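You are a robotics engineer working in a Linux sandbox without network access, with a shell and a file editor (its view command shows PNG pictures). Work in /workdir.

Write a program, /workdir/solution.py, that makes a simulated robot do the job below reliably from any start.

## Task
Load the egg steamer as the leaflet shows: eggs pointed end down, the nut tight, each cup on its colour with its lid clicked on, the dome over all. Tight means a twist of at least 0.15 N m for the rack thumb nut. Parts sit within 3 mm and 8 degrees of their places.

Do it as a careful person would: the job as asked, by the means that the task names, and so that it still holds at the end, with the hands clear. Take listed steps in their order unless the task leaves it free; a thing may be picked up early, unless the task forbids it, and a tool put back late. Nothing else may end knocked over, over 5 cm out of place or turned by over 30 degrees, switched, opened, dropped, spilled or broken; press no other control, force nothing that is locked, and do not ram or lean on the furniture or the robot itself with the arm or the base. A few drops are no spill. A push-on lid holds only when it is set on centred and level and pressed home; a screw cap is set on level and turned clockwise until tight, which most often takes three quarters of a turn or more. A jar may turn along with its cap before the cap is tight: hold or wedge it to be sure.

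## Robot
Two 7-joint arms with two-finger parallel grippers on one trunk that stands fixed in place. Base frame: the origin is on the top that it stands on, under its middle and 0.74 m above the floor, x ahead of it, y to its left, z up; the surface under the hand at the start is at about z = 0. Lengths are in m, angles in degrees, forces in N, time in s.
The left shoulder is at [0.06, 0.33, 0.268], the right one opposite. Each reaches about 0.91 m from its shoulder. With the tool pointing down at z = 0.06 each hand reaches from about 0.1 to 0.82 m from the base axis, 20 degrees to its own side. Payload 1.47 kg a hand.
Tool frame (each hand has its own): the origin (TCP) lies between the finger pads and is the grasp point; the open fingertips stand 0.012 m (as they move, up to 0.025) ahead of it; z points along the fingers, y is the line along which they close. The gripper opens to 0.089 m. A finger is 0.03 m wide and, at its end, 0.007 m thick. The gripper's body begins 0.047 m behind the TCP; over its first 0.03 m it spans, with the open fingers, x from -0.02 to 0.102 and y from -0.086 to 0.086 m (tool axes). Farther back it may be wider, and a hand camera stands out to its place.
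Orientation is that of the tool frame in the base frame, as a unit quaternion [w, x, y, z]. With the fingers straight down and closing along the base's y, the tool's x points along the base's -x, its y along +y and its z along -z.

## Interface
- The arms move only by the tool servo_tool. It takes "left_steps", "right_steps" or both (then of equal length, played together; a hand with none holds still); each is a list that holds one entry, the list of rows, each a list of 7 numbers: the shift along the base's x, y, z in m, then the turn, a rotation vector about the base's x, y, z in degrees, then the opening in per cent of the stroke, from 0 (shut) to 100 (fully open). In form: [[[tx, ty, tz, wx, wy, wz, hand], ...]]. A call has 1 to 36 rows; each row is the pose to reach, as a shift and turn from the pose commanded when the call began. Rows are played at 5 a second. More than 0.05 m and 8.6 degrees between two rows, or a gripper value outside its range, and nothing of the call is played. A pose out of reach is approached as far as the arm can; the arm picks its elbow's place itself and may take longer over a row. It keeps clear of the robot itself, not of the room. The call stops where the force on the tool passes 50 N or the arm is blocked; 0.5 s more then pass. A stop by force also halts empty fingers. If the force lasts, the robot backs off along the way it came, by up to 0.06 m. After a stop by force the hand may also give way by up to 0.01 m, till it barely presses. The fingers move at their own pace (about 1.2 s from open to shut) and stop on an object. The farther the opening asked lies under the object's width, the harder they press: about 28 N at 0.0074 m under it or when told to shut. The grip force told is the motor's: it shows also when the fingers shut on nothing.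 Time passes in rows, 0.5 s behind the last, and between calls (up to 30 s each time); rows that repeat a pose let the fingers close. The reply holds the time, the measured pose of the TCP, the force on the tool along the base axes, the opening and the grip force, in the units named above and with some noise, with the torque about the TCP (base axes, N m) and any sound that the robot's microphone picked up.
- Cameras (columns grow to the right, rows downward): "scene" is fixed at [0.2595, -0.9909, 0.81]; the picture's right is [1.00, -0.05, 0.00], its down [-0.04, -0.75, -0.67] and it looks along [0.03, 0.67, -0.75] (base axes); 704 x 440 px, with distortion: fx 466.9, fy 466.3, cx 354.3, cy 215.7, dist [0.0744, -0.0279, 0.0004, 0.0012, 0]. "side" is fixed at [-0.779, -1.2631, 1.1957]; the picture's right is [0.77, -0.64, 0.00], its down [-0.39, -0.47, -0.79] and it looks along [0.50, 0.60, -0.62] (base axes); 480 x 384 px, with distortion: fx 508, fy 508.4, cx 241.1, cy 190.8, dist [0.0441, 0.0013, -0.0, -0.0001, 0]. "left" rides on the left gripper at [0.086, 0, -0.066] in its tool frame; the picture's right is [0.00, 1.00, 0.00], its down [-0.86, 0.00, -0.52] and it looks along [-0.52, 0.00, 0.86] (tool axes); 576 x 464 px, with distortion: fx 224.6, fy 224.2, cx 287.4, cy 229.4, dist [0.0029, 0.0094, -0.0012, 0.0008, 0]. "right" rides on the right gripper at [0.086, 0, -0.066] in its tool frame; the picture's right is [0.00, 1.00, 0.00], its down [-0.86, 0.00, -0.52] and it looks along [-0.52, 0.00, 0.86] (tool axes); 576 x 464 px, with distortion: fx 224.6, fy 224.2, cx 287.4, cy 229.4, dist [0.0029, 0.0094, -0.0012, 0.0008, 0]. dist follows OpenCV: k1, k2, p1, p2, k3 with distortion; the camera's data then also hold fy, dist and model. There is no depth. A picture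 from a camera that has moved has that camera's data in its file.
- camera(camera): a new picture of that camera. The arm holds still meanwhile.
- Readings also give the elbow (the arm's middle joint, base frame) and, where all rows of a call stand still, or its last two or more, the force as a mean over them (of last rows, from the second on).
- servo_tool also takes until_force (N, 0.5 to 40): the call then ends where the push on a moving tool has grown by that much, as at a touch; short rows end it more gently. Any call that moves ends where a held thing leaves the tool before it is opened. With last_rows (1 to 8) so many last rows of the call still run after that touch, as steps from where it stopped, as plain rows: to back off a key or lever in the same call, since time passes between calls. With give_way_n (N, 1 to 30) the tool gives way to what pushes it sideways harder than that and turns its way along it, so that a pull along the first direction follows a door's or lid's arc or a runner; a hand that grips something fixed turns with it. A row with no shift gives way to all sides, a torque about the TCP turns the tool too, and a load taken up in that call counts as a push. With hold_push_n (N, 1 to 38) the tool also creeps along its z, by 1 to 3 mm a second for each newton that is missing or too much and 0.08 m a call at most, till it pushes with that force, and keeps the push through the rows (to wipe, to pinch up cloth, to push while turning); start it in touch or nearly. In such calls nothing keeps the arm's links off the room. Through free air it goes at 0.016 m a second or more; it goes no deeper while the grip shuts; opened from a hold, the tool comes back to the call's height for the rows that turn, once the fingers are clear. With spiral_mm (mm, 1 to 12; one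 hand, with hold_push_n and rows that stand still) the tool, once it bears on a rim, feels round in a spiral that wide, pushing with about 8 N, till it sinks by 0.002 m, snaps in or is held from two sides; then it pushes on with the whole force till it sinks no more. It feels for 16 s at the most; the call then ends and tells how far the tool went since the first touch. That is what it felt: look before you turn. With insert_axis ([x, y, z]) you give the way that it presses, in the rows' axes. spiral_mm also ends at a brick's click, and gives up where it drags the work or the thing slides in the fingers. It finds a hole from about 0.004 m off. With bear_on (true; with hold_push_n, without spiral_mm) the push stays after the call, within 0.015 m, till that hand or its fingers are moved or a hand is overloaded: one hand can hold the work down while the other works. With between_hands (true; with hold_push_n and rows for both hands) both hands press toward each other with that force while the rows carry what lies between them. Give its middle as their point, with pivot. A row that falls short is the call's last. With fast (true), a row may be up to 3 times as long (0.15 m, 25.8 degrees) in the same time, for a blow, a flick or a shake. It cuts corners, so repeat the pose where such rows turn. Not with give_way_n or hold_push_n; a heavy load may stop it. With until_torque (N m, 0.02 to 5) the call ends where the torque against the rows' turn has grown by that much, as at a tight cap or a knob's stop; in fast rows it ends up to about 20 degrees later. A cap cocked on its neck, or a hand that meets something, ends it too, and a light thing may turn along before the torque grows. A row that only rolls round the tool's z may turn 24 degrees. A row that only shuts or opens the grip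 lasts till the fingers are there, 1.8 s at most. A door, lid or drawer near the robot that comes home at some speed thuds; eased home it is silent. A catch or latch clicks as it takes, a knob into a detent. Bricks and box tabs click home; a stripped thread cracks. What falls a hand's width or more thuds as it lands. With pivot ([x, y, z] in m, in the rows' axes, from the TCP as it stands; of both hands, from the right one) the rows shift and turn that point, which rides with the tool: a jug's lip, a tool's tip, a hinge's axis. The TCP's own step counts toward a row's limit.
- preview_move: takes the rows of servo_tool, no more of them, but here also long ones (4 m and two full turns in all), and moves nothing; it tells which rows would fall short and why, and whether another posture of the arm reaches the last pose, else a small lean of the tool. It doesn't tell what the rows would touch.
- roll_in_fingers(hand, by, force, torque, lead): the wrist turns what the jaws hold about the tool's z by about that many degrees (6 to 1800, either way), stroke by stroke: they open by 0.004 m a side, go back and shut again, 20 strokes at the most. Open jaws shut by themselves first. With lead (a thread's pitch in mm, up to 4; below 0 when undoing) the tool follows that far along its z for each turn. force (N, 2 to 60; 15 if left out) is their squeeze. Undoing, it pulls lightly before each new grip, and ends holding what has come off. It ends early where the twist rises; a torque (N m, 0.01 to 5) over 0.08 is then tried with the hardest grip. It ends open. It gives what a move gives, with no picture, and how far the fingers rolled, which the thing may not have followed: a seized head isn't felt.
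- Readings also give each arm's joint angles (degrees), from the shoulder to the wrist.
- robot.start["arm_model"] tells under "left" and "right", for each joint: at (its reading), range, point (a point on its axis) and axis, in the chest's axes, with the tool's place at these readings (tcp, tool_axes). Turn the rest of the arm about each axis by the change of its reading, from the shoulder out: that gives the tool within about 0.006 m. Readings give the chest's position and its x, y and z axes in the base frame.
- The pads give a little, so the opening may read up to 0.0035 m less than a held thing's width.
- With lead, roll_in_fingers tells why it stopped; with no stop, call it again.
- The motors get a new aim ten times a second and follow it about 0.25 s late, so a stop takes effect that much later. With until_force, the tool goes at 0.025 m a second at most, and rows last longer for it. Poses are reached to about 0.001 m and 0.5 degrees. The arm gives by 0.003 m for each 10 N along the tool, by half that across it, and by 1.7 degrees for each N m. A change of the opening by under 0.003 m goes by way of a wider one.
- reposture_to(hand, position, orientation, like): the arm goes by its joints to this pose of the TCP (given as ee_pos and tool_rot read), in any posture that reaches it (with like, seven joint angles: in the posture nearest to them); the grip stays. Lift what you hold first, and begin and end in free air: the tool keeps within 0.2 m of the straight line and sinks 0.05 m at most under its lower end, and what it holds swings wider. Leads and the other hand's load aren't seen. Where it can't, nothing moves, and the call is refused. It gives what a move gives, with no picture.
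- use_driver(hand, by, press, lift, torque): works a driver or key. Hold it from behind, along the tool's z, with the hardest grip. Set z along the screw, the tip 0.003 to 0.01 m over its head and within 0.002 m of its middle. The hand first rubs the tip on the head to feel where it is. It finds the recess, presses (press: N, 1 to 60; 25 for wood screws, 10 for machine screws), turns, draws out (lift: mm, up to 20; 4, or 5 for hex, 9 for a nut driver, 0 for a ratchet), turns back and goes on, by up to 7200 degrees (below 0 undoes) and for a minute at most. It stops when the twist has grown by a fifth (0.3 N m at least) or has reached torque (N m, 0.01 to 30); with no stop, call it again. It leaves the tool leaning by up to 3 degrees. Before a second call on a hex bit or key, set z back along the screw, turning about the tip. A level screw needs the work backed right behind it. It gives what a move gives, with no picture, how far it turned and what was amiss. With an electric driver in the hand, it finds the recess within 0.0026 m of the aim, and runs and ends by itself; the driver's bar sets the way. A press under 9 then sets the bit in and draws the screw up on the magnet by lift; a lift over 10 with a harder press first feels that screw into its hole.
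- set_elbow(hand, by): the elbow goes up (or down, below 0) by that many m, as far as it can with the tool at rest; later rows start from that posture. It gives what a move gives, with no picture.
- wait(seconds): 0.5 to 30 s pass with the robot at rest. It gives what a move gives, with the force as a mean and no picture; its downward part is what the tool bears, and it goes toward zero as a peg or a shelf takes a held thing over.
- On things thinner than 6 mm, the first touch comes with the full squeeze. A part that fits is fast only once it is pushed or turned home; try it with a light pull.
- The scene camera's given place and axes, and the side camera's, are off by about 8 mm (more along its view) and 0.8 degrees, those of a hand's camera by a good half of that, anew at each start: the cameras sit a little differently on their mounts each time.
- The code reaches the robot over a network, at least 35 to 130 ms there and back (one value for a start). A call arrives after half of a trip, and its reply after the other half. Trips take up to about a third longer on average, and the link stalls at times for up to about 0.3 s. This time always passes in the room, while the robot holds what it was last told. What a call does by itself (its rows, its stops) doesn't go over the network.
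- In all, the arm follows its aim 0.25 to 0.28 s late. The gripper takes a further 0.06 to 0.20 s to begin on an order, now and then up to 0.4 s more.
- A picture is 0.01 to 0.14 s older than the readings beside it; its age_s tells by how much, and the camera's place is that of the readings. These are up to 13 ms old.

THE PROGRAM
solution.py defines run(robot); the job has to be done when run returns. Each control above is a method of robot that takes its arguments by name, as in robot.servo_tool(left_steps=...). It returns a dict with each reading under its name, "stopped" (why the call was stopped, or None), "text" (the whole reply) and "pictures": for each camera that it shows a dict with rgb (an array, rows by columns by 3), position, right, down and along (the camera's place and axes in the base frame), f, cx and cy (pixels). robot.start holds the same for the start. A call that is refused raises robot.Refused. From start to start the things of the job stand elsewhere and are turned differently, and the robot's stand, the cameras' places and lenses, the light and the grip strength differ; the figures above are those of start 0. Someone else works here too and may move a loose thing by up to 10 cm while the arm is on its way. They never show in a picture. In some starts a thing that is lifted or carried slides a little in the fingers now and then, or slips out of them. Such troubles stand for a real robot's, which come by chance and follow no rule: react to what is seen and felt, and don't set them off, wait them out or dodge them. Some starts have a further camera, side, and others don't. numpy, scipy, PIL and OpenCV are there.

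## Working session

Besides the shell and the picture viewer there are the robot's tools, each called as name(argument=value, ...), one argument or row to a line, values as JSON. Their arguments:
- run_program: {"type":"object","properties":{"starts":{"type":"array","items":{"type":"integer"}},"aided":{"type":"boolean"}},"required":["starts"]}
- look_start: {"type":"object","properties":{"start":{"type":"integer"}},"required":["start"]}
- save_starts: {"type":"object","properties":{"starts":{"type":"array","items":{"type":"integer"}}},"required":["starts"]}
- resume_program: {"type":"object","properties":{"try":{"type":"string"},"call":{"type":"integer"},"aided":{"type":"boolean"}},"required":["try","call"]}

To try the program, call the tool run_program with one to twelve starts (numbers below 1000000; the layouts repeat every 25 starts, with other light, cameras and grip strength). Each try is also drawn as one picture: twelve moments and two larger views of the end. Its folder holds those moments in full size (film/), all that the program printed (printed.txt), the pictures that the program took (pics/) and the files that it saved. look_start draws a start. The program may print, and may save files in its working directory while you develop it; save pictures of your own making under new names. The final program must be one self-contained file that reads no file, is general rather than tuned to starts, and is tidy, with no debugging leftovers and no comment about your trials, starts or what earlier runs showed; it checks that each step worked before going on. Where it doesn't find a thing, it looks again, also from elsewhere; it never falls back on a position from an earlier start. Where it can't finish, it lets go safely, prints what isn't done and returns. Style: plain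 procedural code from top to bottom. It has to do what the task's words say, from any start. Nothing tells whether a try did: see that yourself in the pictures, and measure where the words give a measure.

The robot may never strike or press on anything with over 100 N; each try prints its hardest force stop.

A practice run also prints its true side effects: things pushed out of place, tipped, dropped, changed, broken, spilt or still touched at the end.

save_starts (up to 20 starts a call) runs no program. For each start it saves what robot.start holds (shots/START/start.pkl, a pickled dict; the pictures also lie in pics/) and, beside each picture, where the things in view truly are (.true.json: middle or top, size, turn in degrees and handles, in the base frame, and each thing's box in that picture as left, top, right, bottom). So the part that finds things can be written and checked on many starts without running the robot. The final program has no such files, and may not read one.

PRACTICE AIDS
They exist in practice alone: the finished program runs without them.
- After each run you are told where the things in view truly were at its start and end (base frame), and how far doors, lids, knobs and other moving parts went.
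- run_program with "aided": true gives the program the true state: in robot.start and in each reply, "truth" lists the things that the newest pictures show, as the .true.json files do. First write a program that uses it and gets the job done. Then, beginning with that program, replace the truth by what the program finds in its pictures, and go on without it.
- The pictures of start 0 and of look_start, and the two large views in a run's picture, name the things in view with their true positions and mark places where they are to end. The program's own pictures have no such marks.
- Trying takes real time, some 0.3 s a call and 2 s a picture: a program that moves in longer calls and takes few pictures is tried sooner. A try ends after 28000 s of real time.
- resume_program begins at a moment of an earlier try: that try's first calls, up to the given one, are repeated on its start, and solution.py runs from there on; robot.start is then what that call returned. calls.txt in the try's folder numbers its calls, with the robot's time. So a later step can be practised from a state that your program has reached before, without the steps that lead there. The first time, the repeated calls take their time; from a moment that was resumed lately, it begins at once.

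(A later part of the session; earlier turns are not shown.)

```bash
cd /workdir && cat src/h_plan.py src/i_look.py
```

```text
# ---------------------------------------------------------------- planning

def grip(widths, squeeze, low, leans, depth):
    """How a part is gripped and set in.

    Widths are those across its sides, one for a round part. The fingers are asked to close by the
    squeeze beyond that, with their tips so low over its foot and the hand leaning within these
    limits. Depth is how far above its seat the part begins to meet it.
    """
    return SimpleNamespace(widths=widths, squeeze=squeeze, low=low, leans=leans, depth=depth)


# In the leaflet's order.
GRIPS = {
    "egg rack": grip((0.019, 0.026), 0.019, 0.0095, (-20, 20), 0.038),
    "egg": grip((0.0424,), 0.0058, 0.0245, (-20, 20), 0.012),
    "post": grip((0.019, 0.0256), 0.019, 0.027, (-25, 30), 0.018),
    "cup rack": grip((0.019, 0.026), 0.019, 0.013, (-25, 20), 0.034),
    "nut": grip((0.0256,), 0.019, 0.003, (-25, 30), 0.008),
    "cup": grip((0.0455,), 0.0045, 0.011, (-20, 35), 0.007),
    "lid": grip((0.053,), 0.006, 0.002, (-15, 25), 0.007),
    "dome": grip((0.0316,), 0.019, 0.13, (-10, 10), 0.008),
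}
# What carries each part, where on that its seats lie, and how high.
SEATS = {
    "egg rack": ("base", [0], 0.04), "egg": ("egg rack", EGG_SEATS, 0), "post": ("base", [0], 0.06),
    "cup rack": ("post", [0], 0.048), "nut": ("post", [0], 0.074), "cup": ("cup rack", CUP_SEATS, 0.0043),
    "lid": ("cup", [0], 0.0232), "dome": ("base", [0], 0.046),
}
SPARE = 0.008


def in_steamer(*kinds):
    return [thing for thing in job.things if thing.seat and (thing.kind in kinds or not kinds)]


def free_seats(kind):
    """The empty places for this kind of part: what carries each, where on that it lies, and its colour."""
    carrier, offsets, height = SEATS[kind]
    return [SimpleNamespace(carrier=thing, index=k, offset=offset + height * UP[:3],
                            colour=CUP_COLOURS[k] if kind == "cup" else None)
            for thing in in_steamer(carrier) for k, offset in enumerate(offsets)
            if not any(part.seat.carrier is thing and part.seat.index == k for part in in_steamer(kind))]


def seated(kind, seat):
    """A part as it should come to this seat."""
    return new_thing(kind, seat.carrier.at + seat.carrier.axes @ seat.offset, yaw_of(seat.carrier))


def on_seat(thing, seat):
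    off = (thing.at - seat.carrier.at) @ seat.carrier.axes - seat.offset
    return flat_length(off) < 0.003 and -0.008 < off[2] < 0.002 and tilt_of(thing, seat.carrier.axes[:, 2]) < 5


def grip_poses(thing, width, turns, leans):
    """Poses that hold the thing, with the hand turned and leaning so against the thing's own axes."""
    tip, sine, cosine = fingertip(width), np.sin(np.radians(leans)), np.cos(np.radians(leans))
    out, up = (tip - 0.014 * cosine) * sine, GRIPS[thing.kind].low + tip * cosine + 0.013 * np.abs(sine)
    at = thing.at + turned(np.stack([out, 0 * out, up], -1), turns) @ thing.axes.T
    axes = thing.axes @ tool_axes(np.stack([0 * up, 0 * up, 0 * up, turns, leans], -1))
    at[..., 2] = np.maximum(at[..., 2], 0.002 - tip * axes[..., 2, 2] + 0.013 * np.abs(axes[..., 2, 0]))
    return as_pose(at, axes)


def drawn_back(poses):
    """Poses from which the camera sees what the fingers are about to grip."""
    back = 0.05 * tool_axes(poses)[..., 2]
    return poses + 0.025 * UP - np.concatenate([back, 0 * back[..., :2]], -1)


def held_over(poses, part):
    """Poses raised so far that a part, from its seat, hangs above all that is in the steamer."""
    top = solids_of(in_steamer())[:, 4].max()
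    return poses + UP * max(0.05, top + 0.02 - part.at[2])


def grip_costs(thing, width, options, taking):
    """For each hand: what it costs to take the thing from where it is, or to leave it there, in each of these ways.

    The fingers can only close level, so a tilted thing has to be gripped across its tilt.
    """
    poses, points = grip_poses(thing, width, *options.T), hand_points(width + SPARE)
    solids = obstacles(None if "rack" in thing.kind else thing)
    solids = solids[flat_length(solids[:, :2] - thing.at[:2]) > 0.01]
    raised = [poses + 0.025 * UP, drawn_back(poses)] if taking else [held_over(poses, thing)]
    askew = np.degrees(np.abs(toward(options[:, 0] + 90) @ thing.axes[2]))
    awkward = (askew / 4)**2 + (poses[:, 4] / 35)**2 + 2 * BARRED * ((askew > 7) | (np.abs(poses[:, 4]) > 66))
    costs = {hand: awkward + np.max([strain_cost(hand, each) for each in [poses] + raised], axis=0) for hand in HANDS}
    usable = np.minimum(*costs.values()) < BARRED
    room = squeeze_cost(clearance(points, poses[usable], solids)[0], 0.006)
    room += squeeze_cost(clearance(points, raised[-1][usable], solids)[0], 0.012)
    for hand, cost in costs.items():
        cost[usable] += room
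        for plan in job.failed:
            unlike = wrap(options - [plan.take if taking else plan.leave, plan.lean]) / [30, 15]
            cost += (plan.hand == hand) * np.exp(-(unlike**2).sum(1))
    return costs


def plans_for(thing, seat):
    """For each hand and each pair of sides: the best way to take this thing and to set it on this seat."""
    way, tilt, plans = GRIPS[thing.kind], 5 * round(tilt_of(thing) / 5), []
    leans = np.arange(max(way.leans[0] - tilt, -65), min(way.leans[1] + tilt, 50) + 1, 5)
    for side, width in enumerate(way.widths):
        turns = 90 * side + np.arange(0, 360, 180 if SHAPES[thing.kind].period else 6)
        takes = grip_costs(thing, width, grid(turns, leans), True)
        leaves = grip_costs(seated(thing.kind, seat), width, grid(turns, leans), False)
        for hand in HANDS:
            take, leave = (costs[hand].reshape(len(turns), len(leans)) for costs in (takes, leaves))
            totals = take.min(0) + leave.min(0) + 0.3 * (hand != job.hand) + 0.2 * side
            k = totals.argmin()
            plans.append(SimpleNamespace(cost=totals[k], thing=thing, seat=seat, hand=hand, width=width, lean=leans[k],
                                         take=turns[take[:, k].argmin()], leave=turns[leave[:, k].argmin()]))
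    return plans


def best_plan(kind):
    """Which part of this kind goes to which seat next, by which hand, and how the hand is turned at both ends.

    A part that lies askew in the steamer comes first. Cups go in by opposite pairs, which keeps
    their rack level, and the seats near a shoulder are filled while there is still room round them.
    """
    things = [thing for thing in job.things if thing.kind == kind and not thing.seat]
    things = [thing for thing in things if overlaps(thing, [job.base])] or things
    begun = [thing.colour for thing in in_steamer(kind)]
    for seat in sorted(free_seats(kind), key=lambda seat: (
            seat.colour not in begun, min(flat_length(seated(kind, seat).at - at) for at in SHOULDER.values()))):
        plans = [plan for thing in things if thing.colour == seat.colour for plan in plans_for(thing, seat)]
        if any(plan.cost < BARRED for plan in plans):
            return min(plans, key=lambda plan: plan.cost)
    raise Trouble("no hand can both take it and set it in")


# ----------------------------------------------------------------- looking

def look(hand):
    picture = job.robot.camera(camera=hand)["pictures"][hand]
    if hand not in job.balance:
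        job.balance[hand] = 120 / np.median(picture["rgb"][:260].reshape(-1, 3), axis=0)
    return make_view(hand, picture, job.reading[hand + "_opening"])


def from_side(target, yaw, out, height, turns=0.0, leans=0.0):
    """Poses with the camera so far out from a spot and so high over it, and the hand turned and leaning so."""
    poses = np.stack(np.broadcast_arrays(*target + toward(yaw) * out + height * UP[:3], yaw + turns, leans), -1)
    poses[..., :3] -= tool_axes(poses) @ CAMERA_AT
    return poses


def look_at(target, yaw, out, height):
    """A list with a picture of a spot from this side, or an empty one if no hand gets there."""
    turns, leans = grid([0, -15, 15, -30, 30], [-20, -10, 0, 10, 20]).T
    poses = from_side(target, yaw, out, height, turns, leans)
    askew = (turns / 40)**2 + ((np.degrees(np.arctan2(out, height)) - leans - 30) / 20)**2
    costs = np.array([hazard(hand, poses, hand_points(STROKE), obstacles()) + askew + 0.3 * (hand != job.hand)
                      for hand in HANDS])
    if costs.min() > 4:
        return []
    side, best = np.unravel_index(costs.argmin(), costs.shape)
    take_turn(HANDS[side], STROKE)
    travel(job.hand, poses[best])
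    return [look(job.hand)]


def survey(twist):
    """Pictures of the whole table from above, with the wrists turned so far."""
    views = []
    for hand, stations in (("right", ((0.33, -10), (0.33, 25), (0.33, -45), (0.33, -80))),
                           ("left", ((0.33, -60), (0.45, -75), (0.33, -25), (0.33, 10)))):
        take_turn(hand, STROKE)
        for radius, heading in stations:
            travel(hand, from_polar(hand, [radius, heading, 0.3, twist, -10]))
            views.append(look(hand))
    return views


def adopt(thing, guess):
    """Take a fitted place for the thing's own, and keep the hands off the room behind it."""
    thing.at, thing.axes, thing.lost = guess.at, guess.axes, False
    if thing.kind in ("base", "egg rack", "cup rack"):
        job.far_edge = max(job.far_edge, float(thing.at[0] + SHAPES[thing.kind].radius + 0.035))


def measure_cameras():
    """Survey the table and measure both hand cameras' mounts on the egg rack. Returns the pictures taken."""
    rack = next(thing for thing in job.things if thing.kind == "egg rack")
    for twist in (0, 70, -70):
        rack.lost = True
        views = survey(twist)
        for guess in find("egg rack", views, [])[:1]:
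            adopt(rack, guess)
            for hand, sign in (("left", 1), ("right", -1)):
                take_turn(hand, STROKE)
                heading = bearing(rack.at - SHOULDER[hand])
                for turn, out, height, lean in ((125, 0.11, 0.19, 0), (45, 0.04, 0.235, -20),
                                                (-45, 0.11, 0.19, 0), (-125, 0.11, 0.19, 0)):
                    travel(hand, from_side(rack.at, heading + sign * turn, out, height, leans=lean))
                    views.append(look(hand))
            job.calibrated = all(calibrate(hand, rack, [view for view in views if view.hand == hand]) for hand in HANDS)
            if job.calibrated:
                settle_hub(rack, views)
                return views
    raise Trouble("the egg rack is not seen well enough to measure the cameras on it")


def move_steamer(shift, turn=0.0):
    stack = in_steamer()
    for thing, guess in zip(stack, moved(stack, shift, (0, 0, turn), job.base.at)):
        adopt(thing, guess)


def relocate(thing, guess):
    """Take a found place for the thing's own. The base takes its load along, and its panel has to be read anew."""
    if thing is job.base:
        move_steamer((guess.at - thing.at) * [1, 1, 0])
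        job.panel_read = False
    else:
        adopt(thing, guess)


def restock(views):
    """Seek the lost things on the table in these pictures."""
    for kind in COUNTS:
        lost = [thing for thing in job.things if thing.kind == kind and thing.lost]
        for thing, guess in zip(lost, find(kind, views, known()) if lost else ()):
            relocate(thing, guess)
            if kind == "egg rack":
                settle_hub(thing, views)
            if kind == "cup rack":
                settle_rings(thing, views)
            if kind == "cup":
                thing.colour = cup_colour(thing, views)
                thing.lost = thing.colour is None


def study(thing):
    """Look from three sides at the place where a thing was last, and find how it stands or lies there or near by."""
    views, heading = [], bearing(thing.at - SHOULDER[job.hand])
    for turn in (0, 100, -100, 50, -50, 180):
        if len(views) < 3:
            views += look_at(thing.at, heading + turn, 0.12, 0.19 + SHAPES[thing.kind].radius)
    spots = [thing.at] + list(likely_spots(thing.kind, views, known(thing), thing.at)[:4]) if views else []
    if views and thing is not job.base and overlaps(thing, [job.base]):
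        spots += [seated(thing.kind, seat).at for seat in free_seats(thing.kind)]
    guess, match = find_askew(thing, views, spots)
    thing.lost = True
    if match > 0.45:
        relocate(thing, guess)


def find_lost(views=()):
    """Find what is lost: in these pictures, else round where it was last seen, else in new surveys."""
    views = list(views)
    if views:
        restock(views)
    for thing in job.things:
        if thing.lost and thing.at.any():
            study(thing)
    for twist in (70, -70, 0):
        if len(known()) < len(job.things):
            views = views[-16:] + survey(twist)
            restock(views)
    if len(known()) < len(job.things):
        job.vain_searches += 1
        raise Trouble("not found: " + ", ".join(thing.kind for thing in job.things if thing.lost))


def read_panel():
    """Learn how the base is turned, and with it its oblong spigot, from where its panel lies."""
    for yaw in (160, 180, 205, 135, 230, 90, 270, 45, 315, 0):
        for view in look_at(job.base.at, yaw, 0.21, 0.23):
            track_steamer(view)
            panel = panel_bearing(job.base, view)
            if panel is not None:
                move_steamer(0, panel + 90 - yaw_of(job.base))
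                job.panel_read = True
                return
    raise Trouble("the base's panel is not seen")


def confirm(thing, view, least_match):
    """Check that a thing is still near its place. Returns it as the picture shows it."""
    guess, match, _ = sighting(thing, view)
    if match < least_match:
        thing.lost = True
        raise Trouble("it is not where it was seen last")
    return guess


def check_neighbours(thing, view):
    """Check that the loose things round this one are still in their places, as far as the picture shows them."""
    for other in known(thing):
        if not other.seat and flat_length(other.at - thing.at) < 0.22:
            _, match, share = sighting(other, view)
            if share > 0.7 and match < 0.2:
                other.lost = True
                raise Trouble(f"the {other.kind} beside it has moved")


def rocked(tier, angle):
    """The upper tier, upright on the base's spigot and then rocked so far about the long side of its post."""
    (post,) = [thing for thing in tier if thing.kind == "post"]
    upright = new_thing("post", job.base.at + SEATS["post"][2] * UP[:3], yaw_of(post))
    turn = Rotation.from_rotvec(angle * upright.axes[:, 0], degrees=True) * Rotation.from_matrix(upright.axes @ post.axes.T)
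    return moved(tier, upright.at - post.at, turn.as_rotvec(degrees=True), post.at)


def track_steamer(view):
    """Check that the steamer is still in its place, and see how its upper tier leans, which sits with some play."""
    tier = in_steamer("post", "cup rack", "nut", "cup", "lid") if in_steamer("cup rack") else []
    lower = in_steamer("base", "egg rack", "egg") if tier else in_steamer()
    loose = [thing for thing in known() if not thing.seat and thing.kind != "dome"]
    spread = 0.0015 if tier else 0.003
    fitted, match, share = fit(lower, [view], slack(spread, spread, yaw=2 * (len(lower) > 1)), loose + tier)
    for thing, guess in zip(lower, fitted) if match > 0.45 else ():
        adopt(thing, guess)
    if tier:
        options, spigot = [rocked(tier, angle) for angle in (0, -3, 3)], job.base.at + SEATS["post"][2] * UP[:3]
        freedom = slack(0.002, 0.002, 0.0005, 4, 2, 3, yaw_of(job.base))
        fitted, tier_match, _ = best_fit(options, [view], freedom, loose, spigot, wide=True)
        for thing, guess in zip(tier, fitted) if tier_match > 0.35 else ():
            adopt(thing, guess)
        match = max(match, tier_match)
    if match < 0.2 and share > 0.25:
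        job.base.lost = True
        raise Trouble("the steamer is not where it was seen last")
```

```bash
cd /workdir && cat src/j_work.py src/z_dev.py
```

```text
# ---------------------------------------------------------------- handling

def pick_up(plan):
    """Look at the thing from near by, lower the fingers round it, grip it and lift it a little."""
    hand, thing = plan.hand, plan.thing
    take_turn(hand, plan.width + SPARE)
    travel(hand, drawn_back(grip_poses(thing, plan.width, plan.take, plan.lean)))
    view = look(hand)
    adopt(thing, confirm(thing, view, 0.35))
    check_neighbours(thing, view)
    if thing.kind == "cup" and cup_colour(thing, [view]) not in (None, thing.colour):
        thing.colour = cup_colour(thing, [view])
        raise Trouble("it is of the other colour")
    pose = grip_poses(thing, plan.width, plan.take, plan.lean)
    if feel_to(hand, pose + 0.025 * UP) or feel_to(hand, pose):
        thing.lost = True
        raise Trouble("the fingers met something on their way down")
    home_in(hand, pose)
    if flat_length(confirm(thing, look(hand), 0.25).at - thing.at) > 0.003:
        thing.lost = True
        raise Trouble("it has shifted")
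    asked = plan.width - GRIPS[thing.kind].squeeze
    set_fingers(hand, asked)
    width = job.reading[hand + "_opening"]
    if not max(plan.width - 0.004, asked + 0.0008) < width < plan.width + 0.003:
        set_fingers(hand, plan.width + SPARE)
        thing.lost = True
        raise Trouble("the fingers did not close on it")
    job.load = SimpleNamespace(hand=hand, thing=thing, width=plan.width, least_width=(width + asked) / 2,
                               taken=pose_of(hand))
    note_grasp(squared_up(thing, plan))
    feel_to(hand, job.load.taken + 0.025 * UP, force=20)


def squared_up(thing, plan):
    """The thing as the closing fingers leave it: midway between them and square to them."""
    at, axes = tool_frame(plan.hand)
    across = axes[:, 1]
    turn = np.degrees(np.cross(thing.axes @ toward(plan.take - 90), across))
    (thing,) = moved([thing], 0, turn, at)
    return moved([thing], across * (across @ (at - thing.at)))[0]


def note_grasp(guess):
    """Keep where the held thing is, in the frame of the tool."""
    at, axes = tool_frame(job.load.hand)
    underside = np.concatenate([dots(SHAPES[guess.kind].radius * k / 3, 0, 8 * k) for k in (1, 2, 3)])
    job.load.at, job.load.axes = (guess.at - at) @ axes, axes.T @ guess.axes
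    job.load.points = job.load.at + underside @ job.load.axes.T


def follow_load():
    at, axes = tool_frame(job.load.hand)
    job.load.thing.at, job.load.thing.axes = at + axes @ job.load.at, axes @ job.load.axes


def seating_pose(part, pose):
    """The pose near this one that puts the held thing where the part should stand, level and turned like it."""
    pose, up = pose.copy(), job.load.axes[:, 2]
    pose[4] = np.degrees(np.arctan2(-up[0], -up[2]))
    if SHAPES[part.kind].period:
        pose[3] += wrap(yaw_of(part) - bearing(tool_axes(pose) @ job.load.axes[:, 0]), 180)
    pose[:3] = part.at - tool_axes(pose) @ job.load.at
    return pose


def insert(hand, kind, goal):
    """Lower the held part until it is felt to rest. Returns whether it has come down to its seat."""
    mouth, home = goal + UP * (GRIPS[kind].depth + 0.005), goal[2] + min(0.004, 0.4 * GRIPS[kind].depth)
    if not feel_to(hand, mouth):
        home_in(hand, mouth)
    for force in {"egg": (3, 5), "lid": (12, 12)}.get(kind, (4, 9)):
        touched = feel_to(hand, goal - 0.01 * UP, force, step=0.0015)
        if "snap" in job.heard or touched and pose_of(hand)[2] < home and kind != "lid":
            return True
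    if touched and kind not in ("egg", "cup", "lid"):
        play(hand, np.tile(pose_of(hand), (3, 1)), hold_push_n=8, spiral_mm=4, insert_axis=[0, 0, -1])
    return touched and pose_of(hand)[2] < home


def release():
    """Open the fingers. Returns the thing that they held."""
    follow_load()
    load, job.load = job.load, None
    set_fingers(load.hand, load.width + SPARE)
    return load.thing


def set_down(plan):
    """Carry the held thing over its seat, see how both lie, set it in and let go."""
    hand, thing, carrier = plan.hand, plan.thing, plan.seat.carrier
    for _ in range(3):
        part = seated(thing.kind, plan.seat)
        over = held_over(seating_pose(part, grip_poses(part, plan.width, plan.leave, plan.lean)), part)
        travel(hand, over)
        view = look(hand)
        follow_load()
        guess, match = fit_held(thing, view)
        if match > 0.35:
            note_grasp(guess)
            follow_load()
        track_steamer(view)
        if carrier.kind == "cup":
            (guess,), match, _ = fit([carrier], [view], level_slack("cup", 0.001), known(carrier))
            adopt(carrier, guess if match > 0.45 else carrier)
        job.heard = ""
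        goal = seating_pose(seated(thing.kind, plan.seat), over)
        if insert(hand, thing.kind, goal):
            release()
        feel_to(hand, np.r_[goal[:2], over[2], goal[3:]], force=20)
        if not job.load:
            return
    job.panel_read = False
    raise Trouble("it does not go into its seat")


def check_seated(thing, seat):
    """See that the thing stands on its seat. Where one picture leaves a doubt, study it from several sides."""
    view = look(job.hand)
    take_seat(thing, seat, (0, 0))
    try:
        track_steamer(view)
    finally:
        thing.seat = None
    tilt = 20 if thing.kind == "egg" else 3
    freedom = slack(0.0015, 0.0015, 0.001, tilt, tilt, 3 if SHAPES[thing.kind].period else 0)
    (guess,), match, _ = fit([thing], [view], freedom, known(thing), middle_of(thing), wide=True)
    adopt(thing, guess)
    if match < 0.5 or not on_seat(thing, seat):
        study(thing)
    if thing.lost or not on_seat(thing, seat):
        raise Trouble("it is not seen on its seat")
    turn = wrap(yaw_of(thing) - yaw_of(seat.carrier), 180) if SHAPES[thing.kind].period else 0
    take_seat(thing, seat, ((thing.at - seat.carrier.at) @ seat.carrier.axes - seat.offset)[:2], turn)


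def take_seat(thing, seat, off, turn=0.0):
    """Count the thing as part of the steamer, so far off the middle of its seat and turned so on it."""
    thing.at = seat.carrier.at + seat.carrier.axes @ (seat.offset + [*off, 0])
    thing.axes, thing.seat = seat.carrier.axes @ turned(np.eye(3), turn).T, seat


def upright_over(thing, height, opening, twists):
    """Bring a hand, pointing straight down, over a thing in the steamer. Returns its pose with the TCP so high on it."""
    options = []
    for hand in HANDS:
        poses = np.array([[*thing.at + height * UP[:3], bearing(thing.at - SHOULDER[hand]) + twist, 0] for twist in twists])
        costs = np.maximum(strain_cost(hand, poses), strain_cost(hand, poses + 0.05 * UP)) + 0.3 * (hand != job.hand)
        options.append((costs.min(), hand, poses[costs.argmin()]))
    _, hand, pose = min(options)
    take_turn(hand, opening)
    travel(hand, pose + 0.05 * UP)
    track_steamer(look(hand))
    return np.r_[thing.at + height * UP[:3], pose[3:]]


def click_lid(lid):
    """Press on the middle of a lid with the shut fingertips. If it does not click, it has to be set on anew."""
    pose = upright_over(lid, 0.0103 + fingertip(0), 0, (0, 45, -45))
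    feel_to(job.hand, pose + 0.014 * UP)
    feel_to(job.hand, pose - 0.01 * UP, force=20, step=0.001)
    feel_to(job.hand, pose + 0.05 * UP, force=20)
    if "snap" not in job.heard:
        lid.seat, lid.lost = None, True
        raise Trouble("it does not click on")


def tighten_nut(nut):
    """Screw the nut down until the wrist feels more than the twist that counts as tight."""
    (rack,), (width,) = in_steamer("cup rack"), GRIPS["nut"].widths
    pose = upright_over(nut, 0.004 + fingertip(width), width + SPARE, (0,))
    hand = job.hand
    if feel_to(hand, pose):
        raise Trouble("the fingers met something on their way down")
    home_in(hand, pose)
    for _ in range(6):
        stopped = command("roll_in_fingers", hand=hand, by=1080, force=15, torque=0.25, lead=1)
        if stopped:
            break
    set_fingers(hand, width + SPARE)
    feel_to(hand, np.r_[pose_of(hand)[:2], pose[2] + 0.05, pose_of(hand)[3:]], force=20)
    view = look(hand)
    track_steamer(view)
    start = search([nut], [view], 0.008, ways=nut.axes[None, :, 2])
    (guess,), match, _ = fit(start, [view], slack(0.0005, 0.0005, 0.003), known(nut))
    adopt(nut, guess)
    if match < 0.35:
        study(nut)
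    if nut.lost or not on_seat(nut, nut.seat):
        nut.seat = None
        raise Trouble("the nut has come off its post")
    if "torque asked" not in stopped:
        raise Trouble(stopped or "the nut turns without coming tight")
    if nut.at[2] > rack.at[2] + 0.023:
        raise Trouble("the nut is stuck before it is down on the rack")


def put_back():
    """Bring a held thing back over the place that it was taken from."""
    if job.load:
        travel(job.hand, job.load.taken + 0.025 * UP)


def let_go():
    """Lower a held thing straight down until it rests and release it. Lift the hand clear."""
    hand = job.hand
    if job.load:
        feel_to(hand, pose_of(hand) - UP * (pose_of(hand)[2] - job.load.taken[2] + 0.01), force=4, step=0.002)
        release().lost = True
    if pose_of(hand)[2] < 0.25:
        feel_to(hand, pose_of(hand) + 0.025 * UP, force=20)


def install(kind):
    """Bring one more part of this kind to its seat. Returns that part."""
    plan = best_plan(kind)
    job.failed.append(plan)
    pick_up(plan)
    set_down(plan)
    if kind == "lid":
        take_seat(plan.thing, plan.seat, (0, 0))
    else:
        check_seated(plan.thing, plan.seat)
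    return plan.thing


# ----------------------------------------------------------------- the job

def begin(robot):
    job.robot, job.reading, job.heard = robot, robot.start, ""
    job.hand, job.load, job.failed, job.vain_searches = "right", None, [], 0
    job.opening = {hand: STROKE for hand in HANDS}
    job.mount, job.balance = {hand: np.zeros(6) for hand in HANDS}, {}
    job.calibrated = job.panel_read = False
    job.tray, job.far_edge = np.empty((0, 5)), 0.4
    job.things = [new_thing(kind, np.zeros(3)) for kind, count in COUNTS.items() for _ in range(count)]
    for thing in job.things:
        thing.lost = True
    job.base = next(thing for thing in job.things if thing.kind == "base")
    job.base.seat = "table"


def steps_left():
    return [kind for kind in GRIPS for thing in job.things if thing.kind == kind and not thing.done]


def do_step(kind):
    """Set in and fasten one part, once the places of all things are known."""
    find_lost(() if job.calibrated else measure_cameras())
    if not len(job.tray):
        job.tray = np.array([[*egg.at[:2], 0.036, 0, 0.021] for egg in job.things if egg.kind == "egg"])
    if not job.panel_read:
        read_panel()
    thing = next((thing for thing in in_steamer(kind) if not thing.done), None) or install(kind)
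    if kind == "nut":
        tighten_nut(thing)
    if kind == "lid" and "snap" not in job.heard:
        click_lid(thing)
    thing.done, job.failed = True, []


def attempt(label, action, *arguments):
    """Do something and tell whether it went well."""
    try:
        action(*arguments)
    except (Trouble, job.robot.Refused) as trouble:
        print(f"{label}: {trouble}")
        return False
    return True


def run(robot):
    begin(robot)
    troubles = 0
    while steps_left() and troubles < 7 and job.vain_searches < 2:
        kind = steps_left()[0]
        if attempt(kind, do_step, kind):
            troubles = 0
        else:
            troubles += 1
            attempt("putting back", put_back)
            attempt("letting go", let_go)
    for hand in HANDS:
        attempt("parking", park, hand)
    print("Not done: " + ", ".join(steps_left()) if steps_left() else "The steamer is loaded.")


# ---- dev logging
import pickle, time, traceback, copy
def log(*a):
    with open('log.txt', 'a') as f: print(f"{job.reading['clock']:.0f}", *a, file=f)
def mm(v): return np.round(np.asarray(v) * 1000, 1).tolist()
NAMES={'egg steamer base':'base','egg rack':'egg rack','tier post':'post','cup rack':'cup rack','rack thumb nut':'nut','steamer dome':'dome','brown egg':'egg'}
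def kind_of(n): return NAMES.get(n) or ('lid' if 'lid' in n else 'cup' if 'cup' in n else None)
def terr(t):
    C = [(np.r_[x['centre'][:2], x['foot_top_z'][0] - (0.0033 if t.kind == 'egg' else 0)], x) for x in job.truth or [] if kind_of(x['name']) == t.kind]
    if not C: return ''
    at, x = min(C, key=lambda c: np.linalg.norm(c[0] - t.at))
    return f"terr{mm(t.at - at)} tilt{x['tilt']}" + (f" yaw{wrap(yaw_of(t) - x['yaw'], SHAPES[t.kind].period or 180):.1f}" if SHAPES[t.kind].period or t.kind == 'base' else '')
job.n = 0; job.truth = None; job.calls = 0
def look(hand):
    import inspect
    r = job.robot.camera(camera=hand); picture = r["pictures"][hand]; job.truth = r.get('truth'); job.calls += 1
    if hand not in job.balance:
        job.balance[hand] = 120 / np.median(picture["rgb"][:260].reshape(-1, 3), axis=0)
    who = inspect.stack()[1].function
    state = copy.deepcopy({k: v for k, v in vars(job).items() if k not in ('robot', 'reading')})
    state['reading'] = {k: v for k, v in job.reading.items() if k not in ('pictures', 'truth')}
    pic = dict(picture); pic['rgb'] = cv2.imencode('.png', picture['rgb'], [cv2.IMWRITE_PNG_COMPRESSION, 1])[1]
    pickle.dump((hand, pic, state), open(f'v{job.n:03d}_{who}.pkl', 'wb')); log('look', job.n, who, hand, 'call', job.calls); job.n += 1
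    return make_view(hand, picture, job.reading[hand + "_opening"])
def spy(name, fn):
    orig = globals()[name]
    def wrapped(*a, **k):
        try: r = orig(*a, **k)
        except Exception as e:
            if not getattr(e, 'told', 0): log('!!', name, type(e).__name__, e); e.told = 1
            raise
        fn(r, *a, **k); return r
    globals()[name] = wrapped
def _cmd(r, name, **k):
    job.calls += 1
    R = job.reading; h = k.get('hand') or ('left' if 'left_steps' in k else 'right')
    extra = [l[:130] for l in R['text'].split('\n') if ('reach' in l or not l.startswith(('left', 'right', 'chest', 'clock', 'head'))) and 'as much as was asked' not in l and not l.startswith('stops so far')]
    if name == 'set_elbow': log('   elbow', h, job.was, R[h + '_elbow'], R[h + '_joint angles']); return
    job.was = R[h + '_elbow'], R[h + '_joint angles']
    if extra or r or name != 'servo_tool': log('  ', name, h, R[h + '_ee_pos'], R[h + '_ft_force'], 'TOUCH' if 'as much as' in r else '', extra)
spy('command', _cmd)
spy('best_plan', lambda p, kind, *a: log('PLAN', kind, p.hand, 'lean', p.lean, 'w', p.width, 'take', p.take, 'leave', p.leave, f'cost {p.cost:.1f}', mm(p.thing.at), 'call', job.calls))
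spy('sighting', lambda r, t, v: log('   sight', t.kind, f'm{r[1]:.2f} s{r[2]:.2f}', 'd', mm(r[0].at - t.at), terr(r[0])) if (r[2] > .7 and r[1] < .35) or flat_length(t.at - v.tcp) < .045 else None)
spy('fit_held', lambda r, t, v: log('   held', t.kind, f'm{r[1]:.2f}', 'd', mm(r[0].at - t.at), f'tilt{np.degrees(np.arccos(min(1,r[0].axes[2,2]))):.1f}', terr(r[0])))
spy('calibrate', lambda r, h, l, v: log('calib', h, r, mm(job.mount[h])))
spy('restock', lambda r, *a: log('restock', [t.kind for t in job.things if t.lost]))
spy('find_askew', lambda r, t, v, s: log('askew', t.kind, len(v), len(s), f'm{r[1]:.2f} tilt{tilt_of(r[0]):.0f}', mm(r[0].at), terr(r[0])))
spy('on_seat', lambda r, t, s: log('   on_seat', t.kind, r, mm((t.at - s.carrier.at) @ s.carrier.axes - s.offset), f'tilt{tilt_of(t, s.carrier.axes[:, 2]):.1f}', terr(t)))
spy('read_panel', lambda r: log('panel', yaw_of(job.base), terr(job.base)))
spy('insert', lambda r, h, k, g: log('   insert', k, r, mm(pose_of(h)[:3] - g[:3]), job.heard))
spy('set_fingers', lambda r, h, o: log('   fingers', o, job.reading[h + '_opening'], job.reading[h + '_gripper_force']))
for _n in ('travel', 'play', 'pick_up', 'set_down', 'tighten_nut', 'click_lid', 'find_lost', 'measure_cameras', 'put_back', 'let_go', 'check_seated', 'do_step'): spy(_n, lambda *a, **k: None)
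_fit = fit
def fit(things, views, *a, **k):
    import sys
    r = _fit(things, views, *a, **k)
    if sys._getframe(1).f_code.co_name == 'track_steamer': log('   track', len(things), f'm{r[1]:.2f} s{r[2]:.2f}', mm(r[0][0].at - things[0].at), f'y{wrap(yaw_of(r[0][0]) - yaw_of(things[0])):.1f}', terr(r[0][0]))
    if sys._getframe(1).f_code.co_name in ('tighten_nut','check_seated','set_down'): log('   fit', things[0].kind, f'm{r[1]:.2f} s{r[2]:.2f}', mm(r[0][0].at), terr(r[0][0]))
    return r
_best_fit = best_fit
def best_fit(options, *a, **k):
    import sys
    r = _best_fit(options, *a, **k)
    if sys._getframe(1).f_code.co_name == 'track_steamer':
        rack = next(t for t in r[0] if t.kind == 'cup rack'); log('   tier', len(r[0]), f'm{r[1]:.2f} s{r[2]:.2f} tilt{tilt_of(rack):.1f}', terr(rack))
    return r
_run = run
def run(robot):
    try: _run(robot)
    except Exception: log(traceback.format_exc()); print(traceback.format_exc()[-600:])
    log('end')
```

View /workdir/start0/pics/000_scene.png

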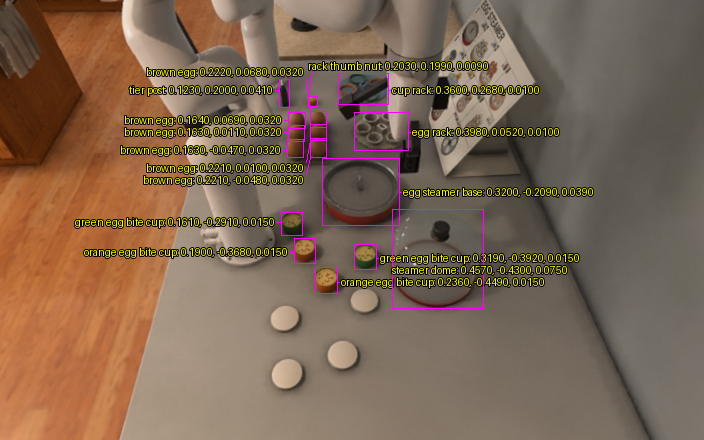

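```bash
cd /workdir && cat ed.py dv.py ctx.sh dev_plan.py t_col.py; ls runs | tail -30; tail -60 runs/020_start3/solution.py
```

```text
def sub(f,a,b):
    f='/workdir/src/'+f+'.py'; s=open(f).read(); assert s.count(a)==1,(f,s.count(a),a); open(f,'w').write(s.replace(a,b))
def redef(f,name,new):
    import re
    f='/workdir/src/'+f+'.py'; s=open(f).read(); i=s.index(f'def {name}(')
    m=re.search(r'\n\n\n|\Z',s[i:]); open(f,'w').write(s[:i]+new.strip('\n')+s[i+m.start():])
import pickle, glob, os, time
for f in 'a_head b_parts c_vision d_find e_room f_move h_plan i_look j_work'.split(): exec(open(f'/workdir/src/{f}.py').read())
from tools_mont import mont
np.set_printoptions(precision=4,suppress=True,linewidth=170)
NAMES={'egg steamer base':'base','egg rack':'egg rack','tier post':'post','cup rack':'cup rack','rack thumb nut':'nut','steamer dome':'dome','brown egg':'egg'}
def kind_of(n): return NAMES.get(n) or ('lid' if 'lid' in n else 'cup' if 'cup' in n else None)
def mm(v): return np.round(np.asarray(v) * 1000, 1).tolist()
def truth_of(t):
    C = [(np.r_[x['centre'][:2], x['foot_top_z'][0] - (0.0033 if t.kind == 'egg' else 0)], x) for x in job.truth or [] if kind_of(x['name']) == t.kind]
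    return min(C, key=lambda c: np.linalg.norm(c[0] - t.at)) if C else (None,None)
def L(d,n,state=True):
    f=n if isinstance(n,str) else glob.glob(f'/workdir/runs/{d}/v{n:03d}_*.pkl')[0]
    hand,pic,st=pickle.load(open(f,'rb')); pic['rgb']=cv2.imdecode(pic['rgb'],1)
    if state:
        vars(job).update(st)
        if int(f.split('runs/')[1][:3])<=20: job.mount={h:np.r_[m[:3],np.degrees(m[3:])] for h,m in job.mount.items()}
    v=make_view(hand,pic,st['reading'][hand+'_opening']); v.name=os.path.basename(f)[:-4]; return v
def bgr(v): return np.ascontiguousarray(v.lens['rgb'][...,::-1])
def draw(v,things,zoom=3,others=(),reach=1.5,gamma=.8,box=None,pad=8):
    Ls=[outline(v,t,[o for o in list(things)+list(others) if o is not t]) for t in things]
    uv=np.concatenate([pixels(v,t.at+b@t.axes.T) for t in things for b,*_ in SHAPES[t.kind].edges])
    lo=np.clip(uv.min(0)-pad,0,[560,450]).astype(int); hi=np.clip(uv.max(0)+pad,lo+8,[576,464]).astype(int)
    if box: zoom=min(box/(hi-lo))
    im=(255*(v.lens['rgb'][lo[1]:hi[1],lo[0]:hi[0],::-1]/255.)**gamma).astype(np.uint8)
    im=cv2.resize(im,None,fx=zoom,fy=zoom,interpolation=cv2.INTER_CUBIC)
    for l in Ls:
        g,f=edge_gaps(v,l,reach)
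        for q,ok in zip(pixels(v,l.points),f&(np.abs(g)<.8)): cv2.circle(im,tuple(np.round(((q-lo+.5)*zoom-.5)*16).astype(int)),16,(255,255,0) if ok else (255,0,255),-1,cv2.LINE_AA,4)
    return im
#!/bin/bash
# ctx.sh run pattern before after max
grep -v '  elbow' runs/$1/log.txt | grep -m ${5:-1} -B${3:-6} -A${4:-2} -- "$2" | cut -c1-${W:-210}
from dv import *
import json,sys
def layout(s):
    T=[]
    for f in glob.glob(f'/workdir/shots/{s}/pics/*.true.json'):
        J=json.load(open(f)); J=J if isinstance(J,list) else J['things']
        for t in J:
            k=kind_of(t['name'])
            if k and not any(o.kind==k and flat_length(o.at-np.array(t['centre']))<.01 for o in T):
                th=new_thing(k,[*t['centre'][:2],0],t['yaw'] if SHAPES[k].period or k=='base' else 0); th.colour=t['name'].split()[0] if k=='cup' else None; T.append(th)
    F=sorted(glob.glob(f'/workdir/runs/0*_start{s}/v*pick_up.pkl'))
    if F:
        T=[t for t in T if t.kind!='lid']+[new_thing('lid',t.at) for t in pickle.load(open(F[0],'rb'))[2]['things'] if t.kind=='lid']
    return T
def underside(thing):
    return thing.at + np.concatenate([dots(SHAPES[thing.kind].radius * k / 3, 0, 8 * k) for k in (1, 2, 3)])@thing.axes.T
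def simulate(T,routes=True,only=None):
    job.things=T; job.failed=[]; job.hand='left'
    job.base=base=[t for t in T if t.kind=='base'][0]; base.seat='table'
    job.tray=np.array([[*t.at[:2],.036,0,.021] for t in T if t.kind=='egg'])
    job.far_edge=float(max(t.at[0]+SHAPES[t.kind].radius for t in T if t.kind in('base','egg rack','cup rack')))+.035
    at={h:np.array(PARKED[h],float) for h in HANDS}; out=''; worst=0; rows=0
    def go(h,goal,pts,sol):
        nonlocal out,rows
        if not routes: return
        legs=route(h,at[h],to_polar(h,goal),pts,sol)
        P=np.concatenate([from_polar(h,at[h])[None],goal[None],*legs]); g,_=clearance(pts,P,sol); st=strain(h,P).max(); rows+=len(P)+3*len(legs)
        if g.min()<min(.008,g[0]-.002,g[1]-.002) or st>1 : out+=f'!route(g{g.min()*1e3:.0f},s{st:.2f})'
        at[h]=to_polar(h,goal)
    for kind in ['egg rack']+['egg']*6+['post','cup rack','nut']+['cup']*4+['lid']*4+['dome']:
        things=[t for t in T if t.kind==kind and not t.seat]
        if not things: continue
        try:
            if only and kind not in only: raise Trouble
            p=best_plan(kind)
        except Trouble as e:
            if not only or kind in only: out+=f' {kind}:FAIL'
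            s=free_seats(kind); t=things[0]; s=[x for x in s if x.colour==t.colour][0]; q=seated(kind,s); t.at,t.axes,t.seat=q.at,q.axes,s; continue
        h=p.hand; out+=f' {kind[0]+kind[-1]}:{h[0].upper()}{p.lean}/{p.cost:.1f}'
        if h!=job.hand: go(job.hand,from_polar(job.hand,PARKED[job.hand]),hand_points(.05),obstacles())
        job.hand=h; t=p.thing; q=seated(kind,p.seat)
        a=grip_poses(t,p.width,p.take,p.lean); b=grip_poses(q,p.width,p.leave,p.lean)
        go(h,drawn_back(a),hand_points(p.width+SPARE),obstacles())
        load=(underside(t)-a[:3])@tool_axes(a); at[h]=to_polar(h,a+.025*UP)
        go(h,held_over(b,q),np.r_[hand_points(p.width),load],obstacles(t))
        t.at,t.axes,t.seat=q.at,q.axes,p.seat
    return out+f' rows {rows}'
if __name__=='__main__':
    for s in sys.argv[2:]: t=time.time(); print(s,simulate(layout(int(s)),int(sys.argv[1])),f'{time.time()-t:.0f}s',flush=True)
from dv import *
B=[]
for r in pickle.load(open('runs/019_start3/prev.pkl','rb')):
    kind,z,b,tw,lean,P,txt=r
    m=re.search(r'\(row (\d+): ([^;]*); short by ([\d.]+) m',txt)
    if m and 'meet' in m[2] and kind=='own':
        k=int(m[1])-1; p=P[k].copy(); d=unit((P[0]-P[-1])[:3]); p[:3]+=d*float(m[3]); B.append((p,z,b,tw,lean,m[2]))
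print(len(B),set(b[5] for b in B))
S=np.array([[0.1806,-0.3027,0.0916,330,30],[0.1651,-0.2689,0.0895,78,30],[0.1729,-0.2937,0.0813,348,25],[0.1633,-0.2642,0.0921,84,35],[0.1833,-0.3062,0.0926,324,35]])
for z in (.03,.085,.17):
  for b in (-45,25):
    print('z',z,'b',b)
    for lean in (-20,-10,0,10,20):
        print('   ',lean,' '.join(f"{tw}:{flat_length(p[:3]-SHOULDER['right'])*1e3:.0f}/{column_room('right',p)*1e3:.0f}" for p,zz,bb,tw,l,_ in B if (zz,bb,l)==(z,b,lean)))
018_start1
018_start11
018_start12
018_start13
018_start2
018_start3
018_start4
018_start5
018_start6
018_start7
018_start8
018_start9
019_start3
020_start3
021_start1
021_start12
021_start3
021_start8
022_start0
022_start10
022_start14
022_start15
022_start16
022_start17
022_start18
022_start19
022_start20
022_start21
022_start22
022_start24
    try:
        action(*arguments)
    except (Trouble, job.robot.Refused) as trouble:
        print(f"{label}: {trouble}")
        return False
    return True


def run(robot):
    begin(robot)
    steps = ["egg rack"] + ["egg"] * 6 + ["post", "cup rack", "nut", "tighten nut"] + ["cup"] * 4 + ["lid"] * 4 + ["dome"]
    troubles = 0
    while steps and troubles < 6 and job.vain_searches < 2:
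        if attempt(steps[0], do_step, steps[0]):
            steps, troubles = steps[1:], 0
        else:
            troubles += 1
            attempt("putting back", put_back)
            attempt("letting go", let_go)
    for hand in HANDS:
        attempt("parking", park, hand)
    print("Not done: " + ", ".join(steps) if steps else "The steamer is loaded.")
import pickle,time
def prev(hand,poses):
    at, axes = tool_frame(hand)
    turns = Rotation.from_matrix(tool_axes(poses) @ axes.T).as_rotvec(degrees=True)
    rows = np.column_stack([poses[:, :3] - at, turns, np.full(len(poses), 60)])
    try: r=job.robot.preview_move(**{hand+'_steps':[rows.tolist()]})
    except job.robot.Refused as e: return 'REFUSED '+str(e)
    if not hasattr(job,'shown'): job.shown=1; print({k:v for k,v in r.items() if k not in('pictures','truth')})
    return r['text']
def goto(hand,polar):
    s=to_polar(hand,pose_of(hand)); P=leg(hand,s,np.array(polar,float))
    if len(P): play(hand,P)
    raise_elbow(hand)
    print(hand,polar,job.reading[hand+'_elbow'],job.reading[hand+'_joint angles'])

def run(robot):
    begin(robot); R=[]
    goto('right',[.35,-75,.32,0,0])
    ds=np.arange(.26,.115,-.01)
    for hd in (-100,-125,-150):
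      goto('right',[.48,hd,.32,0,0])
      if hd==-100: goto('left',[.45,-65,.3,0,0])
      for z in (.1,.16,.21):
        for b in (10,25,45):
          for tw,lean in ((0,0),(-90,0),(90,0),(90,15),(-90,-15)):
                xy=SHOULDER['right']+toward(b)*ds[:,None]
                P=np.column_stack([xy[:,:2],np.full(len(ds),z),bearing(xy-SHOULDER['left'])+tw,np.full(len(ds),lean)])
                R.append((hd,z,b,tw,lean,P,prev('left',P)))
    goto('left',[.48,40,.32,0,0]); goto('right',[.35,-75,.32,0,0]); goto('right',[.45,60,.3,0,0])
    for hd in (40,70):
      goto('left',[.48,hd,.32,0,0])
      for z in (.03,.12):
        for b in (-35,-65,-95):
          for tw,lean in ((0,0),(-90,0),(90,0),(0,-15)):
                xy=SHOULDER['left']+toward(b)*ds[:,None]
                P=np.column_stack([xy[:,:2],np.full(len(ds),z),bearing(xy-SHOULDER['right'])+tw,np.full(len(ds),lean)])
                R.append((hd,z,b,tw,lean,P,prev('right',P)))
    pickle.dump(R,open('prev.pkl','wb'))
```

```bash
cd /workdir && grep -n -A60 "PLAN cup " runs/022_start0/log.txt | grep -v '  elbow' | cut -c1-330 | tail -70; cat runs/022_start0/printed.txt | cut -c1-300
```

```text
290-1135    insert cup True [0.9, 0.2, -1.6] 
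291-1137    fingers 0.0535 0.0532 0.1
292-1140 look 74 check_seated right call 397
293-1140    track 8 m0.77 s0.56 [0.3, -0.0, 0.0] y-0.3 terr[-0.4, -0.4, 0.0] tilt0 yaw-1.1
294-1140    tier 5 m0.79 s0.92 tilt0.1 terr[0.4, 0.1, -0.1] tilt0 yaw-0.0
295-1140    fit cup m0.79 s0.78 [350.8, -170.4, 112.2] terr[0.8, 0.6, 0.2] tilt0
296-1140    on_seat cup True [0.1, 0.2, -0.1] tilt0.4 terr[0.8, 0.6, 0.2] tilt0
297-1140    on_seat cup True [0.1, 0.2, -0.1] tilt0.4 terr[0.8, 0.6, 0.2] tilt0
298:1140 PLAN cup right lean 30 w 0.0455 take 228 leave 48 cost 1.8 [319.4, -392.7, 0.0] call 397
299-1150 look 75 pick_up right call 400
300-1150    sight cup m0.89 s1.00 d [-0.4, -0.3, 0.0] terr[-0.1, -1.0, 0.0] tilt0
301-1159 look 76 pick_up right call 406
302-1159    sight cup m0.93 s0.89 d [-0.0, 0.8, 0.0] terr[-0.1, -0.2, 0.0] tilt0
303-1161    fingers 0.041 0.045 13.1
304-1176 look 77 set_down right call 412
305-1176    held cup m0.86 d [-0.3, -0.1, 0.5] tilt0.2 terr[-0.5, -0.2, 0.5] tilt0
306-1176    track 8 m0.00 s0.00 [0.0, 0.0, 0.0] y0.0 terr[-0.4, -0.4, 0.0] tilt0 yaw-1.1
307-1176    tier 5 m0.78 s1.00 tilt0.2 terr[0.4, -0.4, -0.1] tilt0 yaw0.2
308-1183    servo_tool right [0.2868, -0.1828, 0.1492] [-0.8, 0.3, 0.3] TOUCH []
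309-1183    insert cup True [0.1, -0.2, 0.3] 
310-1184    fingers 0.0535 0.0534 0.2
311-1187 look 78 check_seated right call 417
312-1187    track 8 m0.00 s0.00 [0.0, 0.0, 0.0] y0.0 terr[-0.4, -0.4, 0.0] tilt0 yaw-1.1
313-1187    tier 6 m0.72 s1.00 tilt0.4 terr[0.6, -0.2, -0.1] tilt0 yaw0.1
314-1187    fit cup m0.64 s0.77 [282.1, -179.1, 111.6] terr[0.1, -0.1, -0.4] tilt0
315-1187    on_seat cup True [0.1, 0.2, -0.3] tilt1.5 terr[0.1, -0.1, -0.4] tilt0
316-1187    on_seat cup True [0.1, 0.2, -0.3] tilt1.5 terr[0.1, -0.1, -0.4] tilt0
317:1187 PLAN cup right lean 30 w 0.0455 take 330 leave 12 cost 2.2 [161.2, -291.1, 0.0] call 417
318-1194 look 79 pick_up right call 420
319-1194    sight cup m0.76 s1.00 d [0.4, 0.2, 0.0] terr[0.6, 0.1, 0.0] tilt0
320-1196    servo_tool right [0.1806, -0.3027, 0.0916] [-0.1, 0.3, 1.5]  ["right hand out of reach, approached as far as the arm can: row 5 (row 5: the arm would meet the robot's body; short by 0.004 m and"]
321-1196 !! play Trouble the arm fell short of its aim
322-1197    servo_tool right [0.1809, -0.3028, 0.0918] [-0.7, 0.4, 0.3]  ["right hand out of reach, approached as far as the arm can: row 1 (row 1: the arm would meet the robot's body; short by 0.003 m and"]
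323-1197 !! play Trouble the arm fell short of its aim
324:1197 PLAN cup right lean 30 w 0.0455 take 78 leave 84 cost 2.7 [161.6, -290.9, 0.0] call 422
325-1207 look 80 pick_up right call 426
326-1207    sight cup m0.86 s1.00 d [-1.1, 1.3, 0.0] terr[-0.5, 1.4, 0.0] tilt0
327-1209    servo_tool right [0.1651, -0.2689, 0.0895] [0.1, 0.3, 0.8]  ["right hand out of reach, approached as far as the arm can: row 6 (row 6: the arm would meet the robot's body; short by 0.004 m and"]
328-1209 !! play Trouble the arm fell short of its aim
329:1212 PLAN cup right lean 25 w 0.0455 take 348 leave 192 cost 3.0 [160.5, -289.6, 0.0] call 428
330-1222 look 81 pick_up right call 432
331-1222    sight cup m0.70 s1.00 d [0.9, -0.9, 0.0] terr[0.4, 0.5, 0.0] tilt0
332-1224    servo_tool right [0.1729, -0.2937, 0.0813] [0.5, -0.2, 0.1]  ["right hand out of reach, approached as far as the arm can: row 9 (row 9: the arm would meet the robot's body; short by 0.005 m and"]
333-1224 !! play Trouble the arm fell short of its aim
334:1226 PLAN cup right lean 35 w 0.0455 take 84 leave 48 cost 4.1 [161.4, -290.5, 0.0] call 434
335-1237 look 82 pick_up right call 438
336-1237    sight cup m0.88 s1.00 d [-0.8, 0.6, 0.0] terr[-0.4, 1.1, 0.0] tilt0
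337-1239    servo_tool right [0.1633, -0.2642, 0.0921] [-0.8, -0.1, -0.2]  ["right hand out of reach, approached as far as the arm can: row 5 (row 5: the arm would meet the robot's body; short by 0.004 m and"]
338-1239 !! play Trouble the arm fell short of its aim
339:1241 PLAN cup right lean 35 w 0.0455 take 324 leave 192 cost 4.6 [160.6, -289.9, 0.0] call 440
340-1252 look 83 pick_up right call 444
341-1252    sight cup m0.83 s1.00 d [0.8, -1.2, 0.0] terr[0.4, -0.1, 0.0] tilt0
342-1254    servo_tool right [0.1833, -0.3062, 0.0926] [0.3, 0.7, -0.3]  ["right hand out of reach, approached as far as the arm can: row 5 (row 5: the arm would meet the robot's body; short by 0.006 m and"]
343-1254 !! play Trouble the arm fell short of its aim
344:1256 PLAN cup right lean 25 w 0.0455 take 348 leave 0 cost 5.1 [161.4, -291.1, 0.0] call 446
345-1262 look 84 pick_up right call 450
346-1262    sight cup m0.69 s1.00 d [-0.1, 0.4, 0.0] terr[0.3, 0.2, 0.0] tilt0
347-1265    servo_tool right [0.1732, -0.2943, 0.0794] [-0.2, -0.4, -0.1]  ["right hand out of reach, approached as far as the arm can: row 10 (row 10: the arm would meet the robot's body; short by 0.007 m a"]
348-1265 !! play Trouble the arm fell short of its aim
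349-1266    servo_tool right [0.1735, -0.2941, 0.0804] [0.1, -0.5, 0.2]  ["right hand out of reach, approached as far as the arm can: row 2 (row 2: the arm would meet the robot's body; short by 0.006 m and"]
350-1266 !! play Trouble the arm fell short of its aim
351:1266 PLAN cup right lean 30 w 0.0455 take 78 leave 90 cost 5.6 [161.3, -290.8, 0.0] call 452
352-1277 look 85 pick_up right call 456
353-1277    sight cup m0.85 s1.00 d [-0.6, 0.5, 0.0] terr[-0.2, 0.7, 0.0] tilt0
354-1279    servo_tool right [0.1658, -0.2702, 0.0881] [-0.3, 0.7, 0.1]  ["right hand out of reach, approached as far as the arm can: row 6 (row 6: the arm would meet the robot's body; short by 0.003 m and"]
355-1279 !! play Trouble the arm fell short of its aim
356-1280    servo_tool right [0.1661, -0.2702, 0.0891] [0.2, 0.3, -0.8]  ["right hand out of reach, approached as far as the arm can: row 2 (row 2: the arm would meet the robot's body; short by 0.006 m and"]
357-1280 !! play Trouble the arm fell short of its aim
358-1296    reposture_to right [0.2164, -0.9099, 0.3199] [-0.6, -0.7, -0.6]  []
359-1296 end
post: the arm fell short of its aim
cup: the arm fell short of its aim
letting go: the arm fell short of its aim
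cup: the arm fell short of its aim
cup: the arm fell short of its aim
cup: the arm fell short of its aim
cup: the arm fell short of its aim
cup: the arm fell short of its aim
letting go: the arm fell short of its aim
cup: the arm fell short of its aim
letting go: the arm fell short of its aim
Not done: cup, lid, lid, lid, lid, dome
```

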